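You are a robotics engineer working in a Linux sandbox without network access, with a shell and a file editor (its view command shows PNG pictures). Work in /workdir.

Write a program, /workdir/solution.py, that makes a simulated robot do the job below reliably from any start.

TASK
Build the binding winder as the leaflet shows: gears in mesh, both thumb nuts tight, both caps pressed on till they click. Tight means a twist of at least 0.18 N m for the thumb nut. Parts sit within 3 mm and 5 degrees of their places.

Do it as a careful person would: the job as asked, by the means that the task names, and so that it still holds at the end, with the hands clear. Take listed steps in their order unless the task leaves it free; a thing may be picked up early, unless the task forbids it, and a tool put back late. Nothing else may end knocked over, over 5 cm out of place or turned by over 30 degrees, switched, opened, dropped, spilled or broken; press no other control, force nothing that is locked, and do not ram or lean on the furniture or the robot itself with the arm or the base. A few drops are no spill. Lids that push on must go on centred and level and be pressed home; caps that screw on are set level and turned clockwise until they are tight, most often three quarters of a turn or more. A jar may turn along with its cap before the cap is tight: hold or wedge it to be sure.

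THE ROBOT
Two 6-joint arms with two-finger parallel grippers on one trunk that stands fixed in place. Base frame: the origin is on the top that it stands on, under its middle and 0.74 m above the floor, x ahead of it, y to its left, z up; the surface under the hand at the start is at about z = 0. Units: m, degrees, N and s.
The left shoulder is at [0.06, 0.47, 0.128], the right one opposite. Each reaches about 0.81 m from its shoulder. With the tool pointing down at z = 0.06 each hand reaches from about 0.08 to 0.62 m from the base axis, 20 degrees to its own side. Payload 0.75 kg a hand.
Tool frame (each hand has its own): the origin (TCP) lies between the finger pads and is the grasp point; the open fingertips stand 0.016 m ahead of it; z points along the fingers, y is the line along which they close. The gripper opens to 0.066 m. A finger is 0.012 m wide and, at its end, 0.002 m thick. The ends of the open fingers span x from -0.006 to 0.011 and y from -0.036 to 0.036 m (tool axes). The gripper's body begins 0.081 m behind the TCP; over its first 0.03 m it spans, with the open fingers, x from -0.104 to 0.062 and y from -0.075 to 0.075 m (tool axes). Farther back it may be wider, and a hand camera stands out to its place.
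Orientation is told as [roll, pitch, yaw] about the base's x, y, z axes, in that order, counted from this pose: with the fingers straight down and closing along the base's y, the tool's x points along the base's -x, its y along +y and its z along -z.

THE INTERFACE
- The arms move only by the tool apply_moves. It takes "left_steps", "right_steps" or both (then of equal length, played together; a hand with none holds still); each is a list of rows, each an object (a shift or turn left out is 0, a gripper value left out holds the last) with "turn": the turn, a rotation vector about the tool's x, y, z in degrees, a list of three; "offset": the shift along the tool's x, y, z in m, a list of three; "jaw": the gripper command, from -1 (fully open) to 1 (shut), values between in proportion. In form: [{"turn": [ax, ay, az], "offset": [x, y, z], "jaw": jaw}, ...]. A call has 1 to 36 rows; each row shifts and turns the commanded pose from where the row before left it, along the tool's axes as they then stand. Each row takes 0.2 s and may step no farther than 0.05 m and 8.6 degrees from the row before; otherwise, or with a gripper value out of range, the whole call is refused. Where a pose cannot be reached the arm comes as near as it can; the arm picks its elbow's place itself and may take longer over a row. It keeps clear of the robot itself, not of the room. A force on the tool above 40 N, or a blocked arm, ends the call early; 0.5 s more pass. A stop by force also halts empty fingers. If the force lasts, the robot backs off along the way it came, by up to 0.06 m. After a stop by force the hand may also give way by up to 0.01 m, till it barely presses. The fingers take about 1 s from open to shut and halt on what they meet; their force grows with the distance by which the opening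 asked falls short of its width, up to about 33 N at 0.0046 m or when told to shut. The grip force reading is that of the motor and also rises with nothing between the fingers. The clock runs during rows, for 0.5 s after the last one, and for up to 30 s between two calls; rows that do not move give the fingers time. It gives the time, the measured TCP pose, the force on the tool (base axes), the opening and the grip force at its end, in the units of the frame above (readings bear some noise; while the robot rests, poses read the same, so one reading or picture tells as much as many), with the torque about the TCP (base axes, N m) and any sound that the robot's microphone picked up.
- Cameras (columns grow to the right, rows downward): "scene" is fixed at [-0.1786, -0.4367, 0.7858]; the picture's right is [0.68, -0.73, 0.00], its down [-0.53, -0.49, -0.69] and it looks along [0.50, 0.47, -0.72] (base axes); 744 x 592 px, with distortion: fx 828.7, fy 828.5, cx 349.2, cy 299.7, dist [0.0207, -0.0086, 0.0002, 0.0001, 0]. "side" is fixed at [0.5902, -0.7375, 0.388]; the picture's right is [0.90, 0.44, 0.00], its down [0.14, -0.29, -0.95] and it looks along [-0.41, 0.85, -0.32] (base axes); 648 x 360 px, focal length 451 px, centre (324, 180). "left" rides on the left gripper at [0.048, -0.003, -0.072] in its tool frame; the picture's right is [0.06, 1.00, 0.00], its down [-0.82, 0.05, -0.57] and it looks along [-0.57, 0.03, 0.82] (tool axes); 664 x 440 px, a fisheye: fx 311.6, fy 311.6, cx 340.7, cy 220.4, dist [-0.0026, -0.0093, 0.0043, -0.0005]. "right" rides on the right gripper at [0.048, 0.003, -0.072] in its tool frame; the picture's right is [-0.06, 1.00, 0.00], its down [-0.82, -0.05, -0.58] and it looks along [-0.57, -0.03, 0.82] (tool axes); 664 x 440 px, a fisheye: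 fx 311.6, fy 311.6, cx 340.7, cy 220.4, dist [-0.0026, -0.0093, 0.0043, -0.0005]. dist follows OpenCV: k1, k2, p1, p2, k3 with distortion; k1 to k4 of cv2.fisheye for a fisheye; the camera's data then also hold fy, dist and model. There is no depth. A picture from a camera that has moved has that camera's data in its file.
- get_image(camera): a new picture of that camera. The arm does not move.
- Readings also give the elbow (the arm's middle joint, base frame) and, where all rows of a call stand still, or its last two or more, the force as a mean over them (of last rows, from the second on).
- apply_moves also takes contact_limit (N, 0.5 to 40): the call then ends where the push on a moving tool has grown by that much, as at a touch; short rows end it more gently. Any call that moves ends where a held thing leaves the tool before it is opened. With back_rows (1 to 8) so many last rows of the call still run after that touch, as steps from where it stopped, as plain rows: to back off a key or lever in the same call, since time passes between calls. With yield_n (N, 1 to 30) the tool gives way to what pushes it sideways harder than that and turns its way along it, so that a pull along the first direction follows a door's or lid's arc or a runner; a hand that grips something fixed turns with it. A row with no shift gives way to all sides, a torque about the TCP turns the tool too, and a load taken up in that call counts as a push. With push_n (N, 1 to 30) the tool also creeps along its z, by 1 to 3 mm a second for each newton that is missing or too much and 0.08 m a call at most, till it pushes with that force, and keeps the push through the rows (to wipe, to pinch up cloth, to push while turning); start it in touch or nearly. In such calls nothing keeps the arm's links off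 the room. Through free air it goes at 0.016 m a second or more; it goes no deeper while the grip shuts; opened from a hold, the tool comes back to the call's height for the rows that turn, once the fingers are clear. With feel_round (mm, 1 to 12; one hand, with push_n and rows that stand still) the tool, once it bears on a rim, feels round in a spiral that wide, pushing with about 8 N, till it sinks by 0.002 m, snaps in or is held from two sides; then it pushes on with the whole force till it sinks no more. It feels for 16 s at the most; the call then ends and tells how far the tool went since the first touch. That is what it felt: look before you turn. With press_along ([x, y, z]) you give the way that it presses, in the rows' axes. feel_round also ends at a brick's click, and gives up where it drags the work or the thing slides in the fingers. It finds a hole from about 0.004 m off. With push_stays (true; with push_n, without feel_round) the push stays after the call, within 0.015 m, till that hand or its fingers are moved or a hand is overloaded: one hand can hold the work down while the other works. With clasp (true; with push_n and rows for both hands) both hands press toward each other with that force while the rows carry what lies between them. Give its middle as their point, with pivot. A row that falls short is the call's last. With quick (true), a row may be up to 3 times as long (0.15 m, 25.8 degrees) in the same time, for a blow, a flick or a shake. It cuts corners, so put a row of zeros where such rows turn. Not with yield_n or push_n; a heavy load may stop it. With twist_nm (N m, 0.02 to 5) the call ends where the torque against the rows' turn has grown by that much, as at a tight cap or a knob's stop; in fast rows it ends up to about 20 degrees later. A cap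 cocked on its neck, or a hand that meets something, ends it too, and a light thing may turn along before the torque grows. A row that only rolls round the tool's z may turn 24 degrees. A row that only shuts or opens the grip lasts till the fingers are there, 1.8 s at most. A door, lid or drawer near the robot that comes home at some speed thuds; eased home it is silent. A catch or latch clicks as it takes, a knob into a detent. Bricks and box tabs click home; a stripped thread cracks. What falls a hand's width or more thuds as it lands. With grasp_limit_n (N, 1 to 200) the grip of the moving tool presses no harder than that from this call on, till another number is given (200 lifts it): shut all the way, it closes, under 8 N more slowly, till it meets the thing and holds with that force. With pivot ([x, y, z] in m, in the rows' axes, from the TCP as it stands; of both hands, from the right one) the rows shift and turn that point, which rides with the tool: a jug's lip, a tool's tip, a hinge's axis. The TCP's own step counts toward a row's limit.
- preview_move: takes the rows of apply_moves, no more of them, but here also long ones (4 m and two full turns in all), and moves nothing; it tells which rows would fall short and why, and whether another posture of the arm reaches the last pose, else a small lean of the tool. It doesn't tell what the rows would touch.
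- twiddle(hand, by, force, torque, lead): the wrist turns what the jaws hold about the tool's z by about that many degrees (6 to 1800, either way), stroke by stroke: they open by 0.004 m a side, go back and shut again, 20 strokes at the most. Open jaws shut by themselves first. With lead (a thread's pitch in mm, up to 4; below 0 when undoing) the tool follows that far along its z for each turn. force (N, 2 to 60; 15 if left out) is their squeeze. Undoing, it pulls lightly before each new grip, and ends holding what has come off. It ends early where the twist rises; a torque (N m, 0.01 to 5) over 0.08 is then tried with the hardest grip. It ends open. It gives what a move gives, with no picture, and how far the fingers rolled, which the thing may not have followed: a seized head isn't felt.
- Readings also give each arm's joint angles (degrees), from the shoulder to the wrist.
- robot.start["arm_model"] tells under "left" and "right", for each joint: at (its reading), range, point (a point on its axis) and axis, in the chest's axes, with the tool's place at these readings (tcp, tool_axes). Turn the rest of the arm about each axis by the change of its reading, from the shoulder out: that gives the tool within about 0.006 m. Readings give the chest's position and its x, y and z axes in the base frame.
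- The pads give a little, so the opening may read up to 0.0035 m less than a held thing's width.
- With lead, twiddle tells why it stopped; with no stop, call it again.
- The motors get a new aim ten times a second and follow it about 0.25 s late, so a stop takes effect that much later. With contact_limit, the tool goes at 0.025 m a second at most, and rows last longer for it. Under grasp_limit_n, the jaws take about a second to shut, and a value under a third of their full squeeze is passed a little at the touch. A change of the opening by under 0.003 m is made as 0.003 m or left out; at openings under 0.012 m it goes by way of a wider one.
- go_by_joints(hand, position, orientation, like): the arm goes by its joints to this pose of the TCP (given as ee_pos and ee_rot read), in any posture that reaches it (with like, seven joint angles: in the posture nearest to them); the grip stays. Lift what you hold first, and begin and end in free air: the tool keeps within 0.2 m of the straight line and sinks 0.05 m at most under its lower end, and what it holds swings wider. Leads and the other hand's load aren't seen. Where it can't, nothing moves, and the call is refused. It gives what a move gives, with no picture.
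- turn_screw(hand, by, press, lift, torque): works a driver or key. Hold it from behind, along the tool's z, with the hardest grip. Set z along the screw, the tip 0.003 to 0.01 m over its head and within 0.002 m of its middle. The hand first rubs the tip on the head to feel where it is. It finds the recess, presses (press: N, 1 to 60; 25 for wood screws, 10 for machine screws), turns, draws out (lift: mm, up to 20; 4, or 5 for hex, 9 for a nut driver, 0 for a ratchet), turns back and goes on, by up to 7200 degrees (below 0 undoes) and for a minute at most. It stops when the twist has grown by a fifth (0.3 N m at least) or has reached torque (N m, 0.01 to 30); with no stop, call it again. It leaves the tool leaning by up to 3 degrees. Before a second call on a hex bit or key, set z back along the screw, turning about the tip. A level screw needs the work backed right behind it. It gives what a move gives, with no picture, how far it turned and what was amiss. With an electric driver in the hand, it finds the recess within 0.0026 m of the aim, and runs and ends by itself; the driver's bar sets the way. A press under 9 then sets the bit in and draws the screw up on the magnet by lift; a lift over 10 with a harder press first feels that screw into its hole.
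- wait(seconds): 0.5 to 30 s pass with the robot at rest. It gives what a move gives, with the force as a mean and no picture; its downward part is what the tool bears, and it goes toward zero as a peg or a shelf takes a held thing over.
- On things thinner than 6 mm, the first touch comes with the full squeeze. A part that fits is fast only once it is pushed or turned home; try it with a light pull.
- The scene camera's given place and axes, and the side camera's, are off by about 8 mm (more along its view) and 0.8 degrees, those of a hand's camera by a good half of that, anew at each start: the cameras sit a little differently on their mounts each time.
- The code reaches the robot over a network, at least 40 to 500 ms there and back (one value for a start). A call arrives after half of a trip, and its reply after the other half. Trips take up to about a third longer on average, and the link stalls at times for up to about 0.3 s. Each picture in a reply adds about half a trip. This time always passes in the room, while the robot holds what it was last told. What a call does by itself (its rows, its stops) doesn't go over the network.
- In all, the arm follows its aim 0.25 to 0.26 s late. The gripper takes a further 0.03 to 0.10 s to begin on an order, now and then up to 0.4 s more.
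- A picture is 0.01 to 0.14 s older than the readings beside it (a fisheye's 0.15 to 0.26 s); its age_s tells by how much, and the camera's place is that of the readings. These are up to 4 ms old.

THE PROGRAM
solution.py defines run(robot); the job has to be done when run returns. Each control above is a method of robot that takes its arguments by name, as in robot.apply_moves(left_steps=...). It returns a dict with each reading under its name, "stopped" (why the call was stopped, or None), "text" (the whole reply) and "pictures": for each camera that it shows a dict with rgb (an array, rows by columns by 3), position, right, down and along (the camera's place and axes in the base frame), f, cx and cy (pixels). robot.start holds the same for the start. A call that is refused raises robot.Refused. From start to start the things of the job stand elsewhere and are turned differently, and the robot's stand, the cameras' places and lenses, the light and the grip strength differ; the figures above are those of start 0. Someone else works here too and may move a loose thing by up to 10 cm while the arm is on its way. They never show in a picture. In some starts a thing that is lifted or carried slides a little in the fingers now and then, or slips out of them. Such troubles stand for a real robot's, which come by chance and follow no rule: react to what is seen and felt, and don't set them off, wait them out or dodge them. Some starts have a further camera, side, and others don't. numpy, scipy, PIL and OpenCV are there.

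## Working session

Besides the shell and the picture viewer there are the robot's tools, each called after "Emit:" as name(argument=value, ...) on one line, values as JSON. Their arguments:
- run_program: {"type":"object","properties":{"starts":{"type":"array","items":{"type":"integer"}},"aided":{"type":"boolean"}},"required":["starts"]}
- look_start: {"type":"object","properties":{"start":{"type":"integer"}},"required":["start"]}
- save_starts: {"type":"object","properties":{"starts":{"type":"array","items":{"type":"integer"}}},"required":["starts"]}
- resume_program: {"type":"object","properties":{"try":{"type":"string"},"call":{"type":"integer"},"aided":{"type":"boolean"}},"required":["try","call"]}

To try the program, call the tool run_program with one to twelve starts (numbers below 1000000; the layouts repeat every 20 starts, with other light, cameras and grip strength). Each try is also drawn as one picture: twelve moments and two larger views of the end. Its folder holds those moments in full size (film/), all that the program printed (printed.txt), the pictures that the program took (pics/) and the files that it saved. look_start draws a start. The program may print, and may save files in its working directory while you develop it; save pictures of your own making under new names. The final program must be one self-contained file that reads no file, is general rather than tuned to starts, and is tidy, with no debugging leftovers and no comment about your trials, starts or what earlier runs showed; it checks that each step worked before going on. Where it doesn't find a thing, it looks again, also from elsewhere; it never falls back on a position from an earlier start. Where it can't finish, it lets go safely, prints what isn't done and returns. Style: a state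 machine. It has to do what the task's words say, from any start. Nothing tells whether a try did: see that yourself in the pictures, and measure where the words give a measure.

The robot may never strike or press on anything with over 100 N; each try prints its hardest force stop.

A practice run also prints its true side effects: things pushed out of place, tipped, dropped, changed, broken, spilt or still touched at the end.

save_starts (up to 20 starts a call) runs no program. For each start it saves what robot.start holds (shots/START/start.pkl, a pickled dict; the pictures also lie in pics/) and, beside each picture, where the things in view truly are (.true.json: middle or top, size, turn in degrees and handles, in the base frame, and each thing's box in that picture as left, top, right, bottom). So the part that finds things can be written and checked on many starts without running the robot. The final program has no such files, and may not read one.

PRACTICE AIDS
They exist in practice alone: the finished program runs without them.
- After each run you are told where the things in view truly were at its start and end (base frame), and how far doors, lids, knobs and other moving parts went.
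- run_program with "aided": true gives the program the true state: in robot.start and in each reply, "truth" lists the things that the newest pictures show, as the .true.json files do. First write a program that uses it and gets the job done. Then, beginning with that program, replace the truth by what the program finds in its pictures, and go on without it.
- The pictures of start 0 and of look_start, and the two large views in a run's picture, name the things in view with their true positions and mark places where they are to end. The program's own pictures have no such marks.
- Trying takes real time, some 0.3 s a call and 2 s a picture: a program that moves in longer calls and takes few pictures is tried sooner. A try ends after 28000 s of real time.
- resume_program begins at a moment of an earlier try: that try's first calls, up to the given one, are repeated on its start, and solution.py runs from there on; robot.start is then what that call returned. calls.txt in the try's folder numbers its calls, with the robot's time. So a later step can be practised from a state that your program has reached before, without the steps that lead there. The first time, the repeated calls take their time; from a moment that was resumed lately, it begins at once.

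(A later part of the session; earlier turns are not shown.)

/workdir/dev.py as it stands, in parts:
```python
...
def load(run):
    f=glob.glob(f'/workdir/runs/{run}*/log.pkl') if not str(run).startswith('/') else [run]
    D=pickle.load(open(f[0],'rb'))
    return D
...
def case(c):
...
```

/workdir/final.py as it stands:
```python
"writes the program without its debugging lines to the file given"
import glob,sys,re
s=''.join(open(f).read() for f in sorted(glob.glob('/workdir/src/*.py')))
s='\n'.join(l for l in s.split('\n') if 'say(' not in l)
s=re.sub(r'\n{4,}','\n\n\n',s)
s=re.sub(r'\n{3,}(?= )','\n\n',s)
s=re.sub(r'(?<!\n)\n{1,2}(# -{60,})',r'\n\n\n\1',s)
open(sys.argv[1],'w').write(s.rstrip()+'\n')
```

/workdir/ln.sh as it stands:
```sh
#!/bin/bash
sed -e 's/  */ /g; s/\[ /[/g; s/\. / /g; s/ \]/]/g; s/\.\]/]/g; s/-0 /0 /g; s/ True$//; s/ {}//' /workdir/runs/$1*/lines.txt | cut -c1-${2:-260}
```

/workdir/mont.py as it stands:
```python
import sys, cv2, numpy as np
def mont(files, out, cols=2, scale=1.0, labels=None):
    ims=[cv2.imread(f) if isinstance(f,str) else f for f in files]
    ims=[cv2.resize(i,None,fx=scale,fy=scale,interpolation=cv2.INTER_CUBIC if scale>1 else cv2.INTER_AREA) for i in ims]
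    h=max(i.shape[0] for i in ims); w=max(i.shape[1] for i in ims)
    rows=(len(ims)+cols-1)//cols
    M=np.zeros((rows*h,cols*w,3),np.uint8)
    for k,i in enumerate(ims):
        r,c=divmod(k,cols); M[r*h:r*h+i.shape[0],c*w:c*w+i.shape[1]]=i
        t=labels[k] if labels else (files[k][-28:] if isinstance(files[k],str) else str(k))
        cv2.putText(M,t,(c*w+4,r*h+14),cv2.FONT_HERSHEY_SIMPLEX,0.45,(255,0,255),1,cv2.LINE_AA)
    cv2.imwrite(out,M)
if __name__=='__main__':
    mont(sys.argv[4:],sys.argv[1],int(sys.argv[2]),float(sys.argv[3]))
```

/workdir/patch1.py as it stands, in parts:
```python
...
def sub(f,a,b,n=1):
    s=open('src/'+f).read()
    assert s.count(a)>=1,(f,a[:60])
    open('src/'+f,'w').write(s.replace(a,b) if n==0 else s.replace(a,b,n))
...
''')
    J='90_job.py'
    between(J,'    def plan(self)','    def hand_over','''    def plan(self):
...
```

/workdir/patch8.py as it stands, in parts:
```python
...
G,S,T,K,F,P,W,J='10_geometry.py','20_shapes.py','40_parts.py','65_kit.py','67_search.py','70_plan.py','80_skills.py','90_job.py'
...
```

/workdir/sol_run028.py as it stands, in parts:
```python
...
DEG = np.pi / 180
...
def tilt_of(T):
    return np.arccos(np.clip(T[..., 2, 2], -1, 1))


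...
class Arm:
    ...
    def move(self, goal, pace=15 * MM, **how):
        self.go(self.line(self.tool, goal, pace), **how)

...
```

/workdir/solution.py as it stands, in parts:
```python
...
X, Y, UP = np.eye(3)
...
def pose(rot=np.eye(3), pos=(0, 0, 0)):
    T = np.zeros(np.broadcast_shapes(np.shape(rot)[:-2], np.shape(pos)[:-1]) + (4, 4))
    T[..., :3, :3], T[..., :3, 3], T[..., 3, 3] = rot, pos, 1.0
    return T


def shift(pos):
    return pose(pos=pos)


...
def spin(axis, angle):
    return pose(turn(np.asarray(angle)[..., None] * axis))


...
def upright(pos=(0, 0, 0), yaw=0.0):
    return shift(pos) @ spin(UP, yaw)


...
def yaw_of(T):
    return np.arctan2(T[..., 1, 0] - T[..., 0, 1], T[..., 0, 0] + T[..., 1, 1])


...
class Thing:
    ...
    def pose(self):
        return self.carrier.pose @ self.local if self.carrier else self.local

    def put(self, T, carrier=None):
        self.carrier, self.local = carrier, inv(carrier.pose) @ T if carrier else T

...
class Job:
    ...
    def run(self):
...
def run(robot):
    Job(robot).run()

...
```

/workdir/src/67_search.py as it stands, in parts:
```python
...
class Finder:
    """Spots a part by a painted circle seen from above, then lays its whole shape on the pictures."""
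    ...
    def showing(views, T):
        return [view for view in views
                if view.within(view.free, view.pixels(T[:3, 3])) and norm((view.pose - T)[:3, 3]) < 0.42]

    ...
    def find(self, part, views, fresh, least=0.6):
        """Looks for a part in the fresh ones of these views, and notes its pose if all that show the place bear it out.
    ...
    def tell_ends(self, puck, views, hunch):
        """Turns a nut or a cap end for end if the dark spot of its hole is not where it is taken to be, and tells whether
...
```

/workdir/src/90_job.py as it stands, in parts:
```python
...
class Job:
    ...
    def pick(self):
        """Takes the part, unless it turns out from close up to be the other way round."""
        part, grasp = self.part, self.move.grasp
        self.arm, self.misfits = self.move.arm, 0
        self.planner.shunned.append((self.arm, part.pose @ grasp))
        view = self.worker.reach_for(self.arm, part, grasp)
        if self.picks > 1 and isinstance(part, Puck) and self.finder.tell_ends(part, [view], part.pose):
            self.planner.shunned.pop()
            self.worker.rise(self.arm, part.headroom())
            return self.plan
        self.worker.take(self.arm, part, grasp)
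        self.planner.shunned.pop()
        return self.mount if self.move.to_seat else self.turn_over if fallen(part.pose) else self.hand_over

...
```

```bash
cd /workdir && ./ln.sh 029_start95 150 | head -12; cat dv/tip.py; grep -l "righting 1[5-8]" runs/*/lines.txt
```

```text
0 == survey None 0.0
22 TROUBLE the board and the base were not seen well enough 
22 == recover None 43.8
24 == survey None 46.6
46 board [344.7 46.5] leaflet [517.7 46]
46 vote base [10.8 0.3]
46 candidate standing [210.1 -224.2 11.9] 0.0 0.91 0.88 3
46 candidate standing [210 -224.1 11.9] 0.1 0.91 0.88 3
46 candidate standing [209.7 -223.8 12] 0.2 0.85 0.88 3
46 best large gear 0.88
46 vote large gear [5.7 4.3 3.4 3.7 5.6 8.7]
46 candidate standing [248.7 322.1 12] 0.0 0.97 0.93 3
class Test(Job):
    def choose(s):
        s.setbacks=0;s.planner.shunned=[]
        if not hasattr(s,'todo'):
            n=int(abs(s.robot.start['left_ee_pos'][0])*1e4)
            s.todo=[(7,[(n%2,78)]),(4,[(0,76),(0,160)]),(8,[(0,76),(0,160)]),(2,[(0,85)]),(9,[(0,78),(0,160)]),(6,[(0,82)]),(1,[(0,90),(0,172)]),(7,[(1-n%2,78)])]
            k=n%4*2;s.todo=s.todo[k:]+s.todo[:k]
            s.scene.sticks.put(s.parts[3].pose)
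        if not s.todo:return None
        k,s.tips=s.todo.pop(0);s.part=s.parts[k];s.rounds=0
        return s.tip if s.part.pose is not None else s.choose
    def resume(s):
        p=s.part;T=[t for t in s.robot.last_truth if p.name in t['name']] if hasattr(s.robot,'last_truth') else []
        say('FOUND',p.name,p.pose[:3,3]/MM,tilt_of(p.pose)/DEG,'truth',[(np.round(np.array(t['centre'])*1000).tolist(),t['tilt']) for t in T])
        s.rounds+=1
        if s.rounds>7:return s.choose
        return s.tip if s.tips else s.plan if fallen(p.pose) else s.choose
    def tip(s):
        p=s.part;k,to=s.tips.pop(0);P=s.planner;tilt=tilt_of(p.pose)*fallen(p.pose);pivots=p.pivots()
        if fallen(p.pose): pivots=pivots[[np.argmin((p.pose@pivots)[:,2,0])]]
        elif isinstance(p,Crank): pivots=pivots[[k]]
        girth,p.girth=p.girth,p.tumble.width*MM
        try:
            spots=list(P.handy_spots(p))[int(s.scene.random.integers(4)):][:2]
            s.move,c=min((P.leg(p,p.pose,spot[s.scene.random.permutation(12)[:5]]@p.lying(v,to*DEG),False,p.pivot_grasps(v,(tilt+to*DEG)/2)) for spot in spots for v in pivots),key=lambda l:l[1])
            say('TIP',p.name,to,c)
            if s.move is None:return s.choose
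            s.arm=s.move.arm;s.worker.take(s.arm,p,s.move.grasp)
        finally:p.girth=girth
        p.dropped=True
        return s.turn_over
def exp(R): Test(R).run()
runs/018_start0/lines.txt
runs/018_start2/lines.txt
runs/018_start6/lines.txt
```

```bash
cd /workdir && for k in 0 2 6; do echo "-- $k"; ./ln.sh 018_start$k 130 | grep "TIP\|FOUND\|righting\|TROUBLE\| end " | grep -A12 "TIP \(thumb\|crank cap\|reel cap\).* 160" | head -42; done
```

```text
-- 0
233 TIP thumb nut 160 2.6
257 FOUND thumb nut [275.2 -134.1 28] 179.3 truth [([273.0, -132.0, 20.0], 180), ([358.0, -137.0, 20.0], 0)]
257 righting 179.3 90.0 2.0 8
267 TROUBLE the right hand was stopped: stopped in row 19 (right hand): the held thing left the tool; the commanded pose is now th
274 FOUND thumb nut [326.2 -251.3 12] 0.0 truth [([326.0, -249.0, 20.0], 0), ([358.0, -137.0, 20.0], 0)]
274 TIP crank cap 76 1.2
304 FOUND crank cap [412.9 -136.4 21.4] 89.5 truth [([408.0, -128.0, 21.0], 90)]
304 TIP crank cap 160 1.4
330 FOUND crank cap [293.3 -133.7 12] 0.0 truth [([291.0, -131.0, 19.0], 180)]
330 TIP small gear 85 1.5
334 TROUBLE the small gear is not where it was
351 FOUND small gear [96.1 43.5 0] 0.0 truth [([93.0, 44.0, 31.0], 0)]
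351 TIP reel cap 78 0.7
382 FOUND reel cap [415.4 -167 25.7] 87.2 truth [([410.0, -158.0, 26.0], 85)]
382 TIP reel cap 160 1.9
410 FOUND reel cap [412.1 -162.1 12] 0.0 truth [([410.0, -159.0, 19.0], 180)]
410 TIP reel 82 1.6
469 FOUND reel [272 262.2 40.5] 90.1 truth [([278.0, 258.0, 40.0], 90), ([410.0, -159.0, 19.0], 180)]
469 righting 90.1 22.0 0.3 1
493 FOUND reel [399 226.9 12] 0.0 truth [([395.0, 230.0, 24.0], 0), ([410.0, -159.0, 19.0], 180)]
-- 2
47 TIP crank cap 160 2.7
70 FOUND crank cap [384.2 -104.3 12] 0.0 truth [([381.0, -100.0, 19.0], 180)]
70 TIP small gear 85 0.6
95 FOUND small gear [235.3 -151.4 34] 107.0 truth [([232.0, -119.0, 25.0], 107)]
95 righting 107.0 22.0 0.6 1
127 FOUND small gear [252.8 249.3 12] 0.0 truth [([247.0, 252.0, 43.0], 0)]
127 TIP reel cap 78 1.3
166 FOUND reel cap [458.7 -140.4 25.9] 86.9 truth [([452.0, -130.0, 26.0], 85)]
166 TIP reel cap 160 1.5
191 FOUND reel cap [324.7 -162.3 12] 0.0 truth [([322.0, -159.0, 19.0], 180)]
191 TIP reel 82 0.8
227 FOUND reel [373.9 262.5 40.2] 89.8 truth [([379.0, 260.0, 40.0], 90), ([322.0, -159.0, 19.0], 180)]
227 righting 89.8 22.0 0.0 1
253 FOUND reel [385.9 285.4 12] 0.0 truth [([380.0, 289.0, 24.0], 180), ([322.0, -159.0, 19.0], 180)]
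253 TIP middle gear 90 inf
253 TIP crank 78 1.5
278 FOUND crank [251.5 2.8 24.8] 87.7 truth [([386.0, -228.0, 23.0], 90), ([381.0, -100.0, 19.0], 180)]
278 righting 87.7 22.0 inf 1
278 righting 87.7 87.7 inf 1
278 TROUBLE found no way to set the crank upright
284 FOUND crank [360.5 -224 24.9] 90.1 truth [([386.0, -228.0, 23.0], 90), ([381.0, -100.0, 19.0], 180)]
--
377 TIP thumb nut 160 1.7
400 FOUND thumb nut [470.3 -136.5 27.9] 179.7 truth [([396.0, 183.0, 20.0], 0), ([467.0, -132.0, 20.0], 180)]
400 righting 179.7 90.0 3.0 8
421 FOUND thumb nut [475.9 -200.7 25.1] 89.8 truth [([396.0, 183.0, 20.0], 0), ([469.0, -189.0, 25.0], 90)]
421 righting 89.8 22.0 0.6 1
443 FOUND thumb nut [470.9 -195.8 12] 0.0 truth [([396.0, 183.0, 20.0], 0), ([468.0, -191.0, 20.0], 0)]
-- 6
226 TIP thumb nut 160 1.7
249 FOUND thumb nut [278.6 -159 12] 0.0 truth [([276.0, -158.0, 20.0], 180), ([390.0, -125.0, 20.0], 0)]
249 TIP crank cap 76 1.6
278 FOUND crank cap [339.2 -162.9 21.4] 89.0 truth [([340.0, -156.0, 21.0], 87)]
278 TIP crank cap 160 1.8
299 FOUND crank cap [324.1 -192.7 12] 0.0 truth [([322.0, -191.0, 19.0], 180)]
299 TIP small gear 85 1.3
342 FOUND small gear [422.7 -203.2 34] 106.3 truth [([405.0, -177.0, 25.0], 107)]
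342 righting 106.3 22.0 0.7 1
381 FOUND small gear [237.2 221.6 12] 0.0 truth [([235.0, 222.0, 43.0], 0)]
381 TIP reel cap 78 1.4
416 FOUND reel cap [450.8 -139.5 25.7] 87.3 truth [([445.0, -133.0, 26.0], 85)]
416 TIP reel cap 160 1.4
441 FOUND reel cap [473.1 -159.2 12] 0.0 truth [([470.0, -158.0, 19.0], 180)]
441 TIP reel 82 1.1
499 FOUND reel [256.2 292.1 40.1] 90.0 truth [([266.0, 293.0, 40.0], 90), ([470.0, -158.0, 19.0], 180)]
499 righting 90.0 22.0 0.7 1
523 FOUND reel [339.8 260.3 12] 0.0 truth [([337.0, 261.0, 24.0], 0), ([470.0, -158.0, 19.0], 180)]
```

```bash
cd /workdir && ls -la *.pkl dv/*.pkl 2>/dev/null | head -20; cat > t.py <<'E'
from dev import *
for f in sorted(glob.glob('*.pkl')):
    try: C=pickle.load(open(f,'rb'))
    except Exception: continue
    if not (isinstance(C,list) and C and isinstance(C[0],dict) and 'part' in C[0]): continue
    for c in C:
        if c['part'] not in (4,5,8,9) or not c['views']: continue
        S,p,views=case(c);F=Finder(S);out=[]
        tilts=[t['tilt'] for t in c['truth'] if t['name']==p.name]
        if not tilts or max(tilts)<50: continue
        say=lambda *w: out.append(w[1:3]) if w[0]=='  end' else 0
        import dev;dev.say=say
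        for k in range(1,min(len(views),3)+1):
            out.clear();F.find(p,views[:k],views[k-1:k])
            if p.pose is not None and len(F.showing(views[:k],p.pose))>1:break
        print(f,p.name,'true',sorted(set(tilts)),'found',p.pose is not None and round(tilt_of(p.pose)/DEG),out,flush=True)
E
timeout 280 python3 t.py
```

```text
-rw-r--r-- 1 agent agent      8122 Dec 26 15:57 cams4.pkl
-rw-r--r-- 1 agent agent      8156 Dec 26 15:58 cams4b.pkl
-rw-r--r-- 1 agent agent 152389166 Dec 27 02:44 capheld.pkl
-rw-r--r-- 1 agent agent      7524 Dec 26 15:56 finger.pkl
-rw-r--r-- 1 agent agent    701877 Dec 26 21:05 follow_a.pkl
-rw-r--r-- 1 agent agent    636315 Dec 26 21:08 follow_b.pkl
-rw-r--r-- 1 agent agent  29606014 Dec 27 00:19 h18_0.pkl
-rw-r--r-- 1 agent agent  28029935 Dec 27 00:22 h18_2.pkl
-rw-r--r-- 1 agent agent  32562279 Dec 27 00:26 h18_6.pkl
-rw-r--r-- 1 agent agent      2763 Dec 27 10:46 ratios.pkl
-rw-r--r-- 1 agent agent   7346142 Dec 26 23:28 snap46.pkl
h18_0.pkl thumb nut true [0, 90] found 90 []
h18_0.pkl thumb nut true [0, 180] found 180 [(-1, '-0.75 0.20'), (-1, '-0.92 0.24')]
h18_0.pkl crank cap true [90] found 90 []
h18_0.pkl crank cap true [180] found 180 [(-1, '-0.77 0.31'), (-1, '-0.90 0.21')]
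h18_0.pkl reel cap true [85] found 89 []
h18_0.pkl reel cap true [180] found 180 [(-1, '-0.94 0.27')]
h18_2.pkl crank cap true [90] found 89 []
h18_2.pkl crank cap true [180] found 180 [(-1, '-0.73 0.26'), (-1, '-0.81 0.27')]
h18_2.pkl reel cap true [85] found 89 []
h18_2.pkl reel cap true [180] found 180 [(-1, '-0.91 0.32'), (-1, '-0.84 0.21')]
h18_2.pkl thumb nut true [0, 90] found 0 [(-1, '-0.78 0.94')]
h18_2.pkl thumb nut true [0, 180] found 180 [(-1, '-0.90 0.24'), (-1, '-0.79 0.28')]
h18_2.pkl thumb nut true [0, 90] found 90 [(-1, '-0.53 0.99')]
h18_6.pkl thumb nut true [0, 87] found 88 [(-1, '-0.45 0.97')]
h18_6.pkl thumb nut true [0, 180] found 180 [(-1, '-0.91 0.41'), (-1, '-0.89 0.32')]
h18_6.pkl crank cap true [87] found 41 []
h18_6.pkl crank cap true [180] found 180 [(-1, '-0.88 0.32')]
h18_6.pkl reel cap true [85] found 89 []
h18_6.pkl reel cap true [180] found 180 [(-1, '-0.90 0.15'), (-1, '-0.84 0.26')]
```

```bash
cd /workdir && cat > t2.py <<'E'
from patch1 import sub
sub('90_job.py','''        """Takes the part, unless it turns out from close up to be the other way round."""''','''        """Takes the part. A nut or a cap that has had a mishap may turn out from close up to stand on its head."""''')
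sub('90_job.py','''        if self.picks > 1 and isinstance(part, Puck) and self.finder.tell_ends(part, [view], part.pose):
            self.planner.shunned.pop()
''','''        suspect = isinstance(part, Puck) and self.picks > 1 and self.move.to_seat
        if suspect and self.finder.tell_ends(part, [view], part.pose):
            part.dropped = True
''')
E
python3 t2.py; grep -n "def pick" -A18 src/90_job.py; cat dv/mock.py | head -70; for r in 027 028 029; do stat -c '%y %n' runs/${r}_*/film.png | cut -c12-19,36- | sort | tr '\n' ' '; echo; done; grep -h "^calls" runs/027_*/printed.txt | head -12
```

```text
141:    def pick(self):
142-        """Takes the part. A nut or a cap that has had a mishap may turn out from close up to stand on its head."""
143-        part, grasp = self.part, self.move.grasp
144-        self.arm, self.misfits = self.move.arm, 0
145-        self.planner.shunned.append((self.arm, part.pose @ grasp))
146-        view = self.worker.reach_for(self.arm, part, grasp)
147-        suspect = isinstance(part, Puck) and self.picks > 1 and self.move.to_seat
148-        if suspect and self.finder.tell_ends(part, [view], part.pose):
149-            part.dropped = True
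150-            self.worker.rise(self.arm, part.headroom())
151-            return self.plan
152-        self.worker.take(self.arm, part, grasp)
153-        self.planner.shunned.pop()
154-        return self.mount if self.move.to_seat else self.turn_over if fallen(part.pose) else self.hand_over
155-
156-    def turn_over(self):
157-        self.worker.put_down(self.arm, self.move.goal)
158-        return self.search
159-
from dev import *
import traceback
D=load('006');st=unpack(D['log'][0][2]);V=len(sys.argv)>2;OUT=[]
def say(*w):
    s=' '.join(('%.1f'%x if isinstance(x,float) else str(np.round(x,1)) if isinstance(x,np.ndarray) else str(x)) for x in w)
    if V:print(s)
    if w[0] in('left','right'):OUT.append('%s%.0f%s'%(w[0][0],w[3],'' if w[1] else '>'))
    if w[0] in('TROUBLE','  shunned:','no view'):OUT.append('['+s+']')
for _f in sorted(glob.glob('/workdir/src/[2-9]*.py')): exec(compile(open(_f).read(),_f,'exec'))
def truths(k):
    T={}
    for c in('left','right','side','scene'):
        try:
            for t in json.load(open(f'shots/{k}/pics/000_{c}.true.json'))['things']:T[t['name'],tuple(t['centre'])]=t
        except FileNotFoundError: pass
    return list(T.values())
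def truth_pose(p,T):
    ts=sorted([t for t in T if t['name']=={'reel':'binding reel'}.get(p.name,p.name)],key=lambda t:t['centre'][1])
    if not ts:return upright((.36,-.2,.012))
    t=ts[-1 if p.seat[1]>0 else 0];c=np.array(t['centre']);yaw=(t['yaw']+90*(p.name=='bridge plate'))*DEG
    if len(ts)==1 and p.name=='thumb nut' and p.seat[1]<0:c=np.array([.38,-.03,.02])
    ax=Y*-1 if c[0]<.25 and abs(c[1])<.4 else Y if c[0]>.48 else -X
    R=turn(ax*t['tilt']*DEG)@turn(UP*yaw)
    return pose(R,c-R@np.array([.02*(p.name=='crank'),0,t['size'][2]/2]))
class Mock:
    class Refused(Exception):pass
    start=st
    def __init__(s):s.C={h:readpose(st,h) for h in('left','right')};s.gap={h:.066 for h in s.C};s.clock=0;s.turns=0;s.calls=0
    def reply(s,**k):
        r=dict(stopped=None,clock=s.clock)
        for h,C in s.C.items():
            r[h+'_ee_pos']=C[:3,3];r[h+'_ee_rot']=Rotation.from_matrix(C[:3,:3]@FINGERS_DOWN).as_euler('xyz',degrees=True);r[h+'_finger_gap']=s.gap[h];r[h+'_torque']=[0,0,.35*(s.turns>2190)];r[h+'_wrist_force']=[0,0,0]
        return {**r,**k}
    def wait(s,seconds):return s.reply()
    def preview_move(s,**k):return {}
    def apply_moves(s,twist_nm=None,**k):
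        (h,rows),=k.items();h=h[:-6];assert len(rows)<=36;s.clock+=.2*len(rows)+.8;s.calls+=1
        for row in rows:
            t=np.array(row.get('turn',[0,0,0]));o=row.get('offset',[0,0,0]);assert norm(np.array(o,float))<.05 and (norm(t)<8.6 or not any(t[:2]) and abs(t[2])<24),row
            s.C[h]=s.C[h]@pose(turn(t*DEG),o)
            if 'jaw' in row:s.gap[h]=s.job.part.width-.001 if row['jaw']==1 else .033*(1-row['jaw'])
            if twist_nm:
                s.turns+=t[2]
                if s.turns>2190:return s.reply(stopped='torque')
        p=s.job.part
        if isinstance(p,Nut) and p.carrier in s.job.worker.arms:s.turns=0
        if isinstance(p,Cap) and p.carrier in s.job.worker.arms and p.over_seat(s.job.scene.base) and (s.C[h]@p.local)[2,3]<.012+p.seat[2]+.001:return s.reply(heard='snap')
        return s.reply()
class FV:oriented=True;pose=np.eye(4)
for k in eval(sys.argv[1]):
    T=truths(k);R=Mock();J=R.job=Job(R);S=J.scene;OUT.clear();t0=time.time()
    def look(a):
        R.clock+=.5;R.calls+=1
        for th,n,z in((S.board,'grey project board',0),(S.base,'winder base',.012)):
            t=[t for t in T if t['name']==n][0];th.put(upright((*t['centre'][:2],z),(t['yaw']+90)*DEG))
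        a.calibration.sightings.append(0);return FV
    J.worker.look=look;S.likeliest=lambda so,g,v:g[0]@shift(Y*sum(t["centre"][1]*((t["name"]=="winder leaflet")-(t["name"]=="grey project board")) for t in T)*(so is LEAFLET))
    for a in J.worker.arms:a.find_mount=lambda p:1;a.calibration.rebase=lambda c:0;a.sag*=0;a.LEAD=a.LEAD*0
    F=J.finder;F.find=lambda p,*v:p.put(truth_pose(p,T));F.vote=F.follow=F.follow_held=F.follow_turn=lambda *a:True;F.showing=lambda v,T:v
    def seated(p,v):
        if p.fastened:p.put(S.base.pose@shift(p.seat),S.base)
        return True
    F.follow_seated=seated
    try:J.run()
    except Exception:print(traceback.format_exc()[-900:])
    print(k,' '.join(OUT),'clock %.0f calls %d cpu %.0f'%(R.clock,R.calls,time.time()-t0),flush=True)
00:00:00 runs/027_start72/film.png 00:00:00 runs/027_start73/film.png 00:00:00 runs/027_start74/film.png 00:00:00 runs/027_start75/film.png 00:00:00 runs/027_start76/film.png 00:00:00 runs/027_start77/film.png 00:00:00 runs/027_start78/film.png 00:00:00 runs/027_start79/film.png 00:00:00 runs/027_start80/film.png 00:00:00 runs/027_start81/film.png 00:00:00 runs/027_start86/film.png 00:00:00 runs/027_start90/film.png 
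00:00:00 runs/028_start82/film.png 00:00:00 runs/028_start83/film.png 00:00:00 runs/028_start84/film.png 00:00:00 runs/028_start85/film.png 00:00:00 runs/028_start87/film.png 00:00:00 runs/028_start88/film.png 00:00:00 runs/028_start89/film.png 00:00:00 runs/028_start91/film.png 00:00:00 runs/028_start92/film.png 00:00:00 runs/028_start93/film.png 00:00:00 runs/028_start94/film.png 00:00:00 runs/028_start95/film.png 
00:00:00 runs/029_start82/film.png 00:00:00 runs/029_start83/film.png 00:00:00 runs/029_start95/film.png 
calls {'apply_moves': (440, 1964), 'get_image': (107, 248), 'wait': (4, 4)} cpu 50
calls {'apply_moves': (463, 1937), 'get_image': (108, 266), 'wait': (2, 2)} cpu 51
calls {'apply_moves': (519, 2259), 'get_image': (119, 297), 'wait': (4, 11)} cpu 56
calls {'apply_moves': (491, 1863), 'get_image': (117, 276), 'wait': (6, 6)} cpu 69
calls {'apply_moves': (529, 2259), 'get_image': (110, 256), 'wait': (2, 3)} cpu 51
calls {'apply_moves': (499, 1945), 'get_image': (116, 266), 'wait': (6, 9)} cpu 52
calls {'apply_moves': (437, 1802), 'get_image': (105, 240), 'wait': (4, 5)} cpu 51
calls {'apply_moves': (458, 2067), 'get_image': (106, 272), 'wait': (2, 3)} cpu 51
calls {'apply_moves': (406, 1806), 'get_image': (102, 266), 'wait': (2, 3)} cpu 54
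calls {'apply_moves': (411, 2032), 'get_image': (106, 291), 'wait': (2, 3)} cpu 48
calls {'apply_moves': (593, 2839), 'get_image': (135, 321), 'wait': (4, 8)} cpu 62
calls {'apply_moves': (408, 1688), 'get_image': (102, 251), 'wait': (2, 3)} cpu 48
```

```bash
cd /workdir && cp dv/mock.py t.py; timeout 500 python3 t.py "range(20)" | grep -c "is built"
python3 - <<'E'
s=open('/workdir/dv/mock.py').read()
s=s.replace("    try:J.run()","""    flips=[];found=F.find
    def ends(p,v,h):
        if p in flips:return False
        flips.append(p);p.put(p.pose@shift(UP*p.solid.height)@spin(Y,np.pi));print('flip',p.name);return True
    F.tell_ends=ends;prep=J.prepare
    def prepare():
        J.picks+=1;return prep()
    J.prepare=prepare
    def find(p,*v):
        if p in flips:
            T0=p.last_seen;t=tilt_of(T0);print(' left at tilt %.0f'%(t/DEG))
            p.put(upright((*T0[:2,3],.012),yaw_of(T0)) if t<50*DEG else T0)
        else:found(p,*v)
    F.find=find
    try:J.run()""")
open('/workdir/t.py','w').write(s)
E
timeout 200 python3 t.py "(2,7)" | cut -c1-200; rm -rf src_run030; cp -r src src_run030; python3 final.py solution.py; python3 lint.py solution.py; awk 'length>125' solution.py | wc -l; grep -c "say(\|pickle\|traceback\|truth" solution.py; md5sum solution.py
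```

```text
20
flip thumb nut
 left at tilt 90
 left at tilt 90
 left at tilt 22
 left at tilt 22
flip thumb nut
 left at tilt 90
 left at tilt 90
 left at tilt 22
 left at tilt 22
flip crank cap
 left at tilt 90
 left at tilt 90
 left at tilt 22
 left at tilt 22
flip reel cap
 left at tilt 90
 left at tilt 90
 left at tilt 22
 left at tilt 22
The winder is built.
2 r0 l25 l15 l10 r0 r135> [no view found no free way for the right hand] [no view found no free way for the right hand] l56> [no view found no free way for the left hand] r15 l0 l135> l61> l0 l0 r0 r0
flip thumb nut
 left at tilt 90
 left at tilt 90
 left at tilt 22
 left at tilt 22
flip thumb nut
 left at tilt 90
 left at tilt 90
 left at tilt 22
 left at tilt 22
flip crank cap
 left at tilt 90
 left at tilt 90
 left at tilt 22
 left at tilt 22
flip reel cap
 left at tilt 90
 left at tilt 90
 left at tilt 22
 left at tilt 22
The winder is built.
7 r0 l15 l0 l10 r0 r135> [no view found no free way for the left hand] l56> [no view found no free way for the left hand] l15 l0 r135> [no view found no free way for the right hand] [no view found no 
unused upright_edges 193 {'eye'}
unused yaws 1270 {'base'}
unused offsets 1324 {'gate'}
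unused yaws 1360 {'base'}
attrs never read set()
undefined set()
attrs never set set()
0
0
1a1080eb5e320349974b0a4067df07ff  solution.py
```

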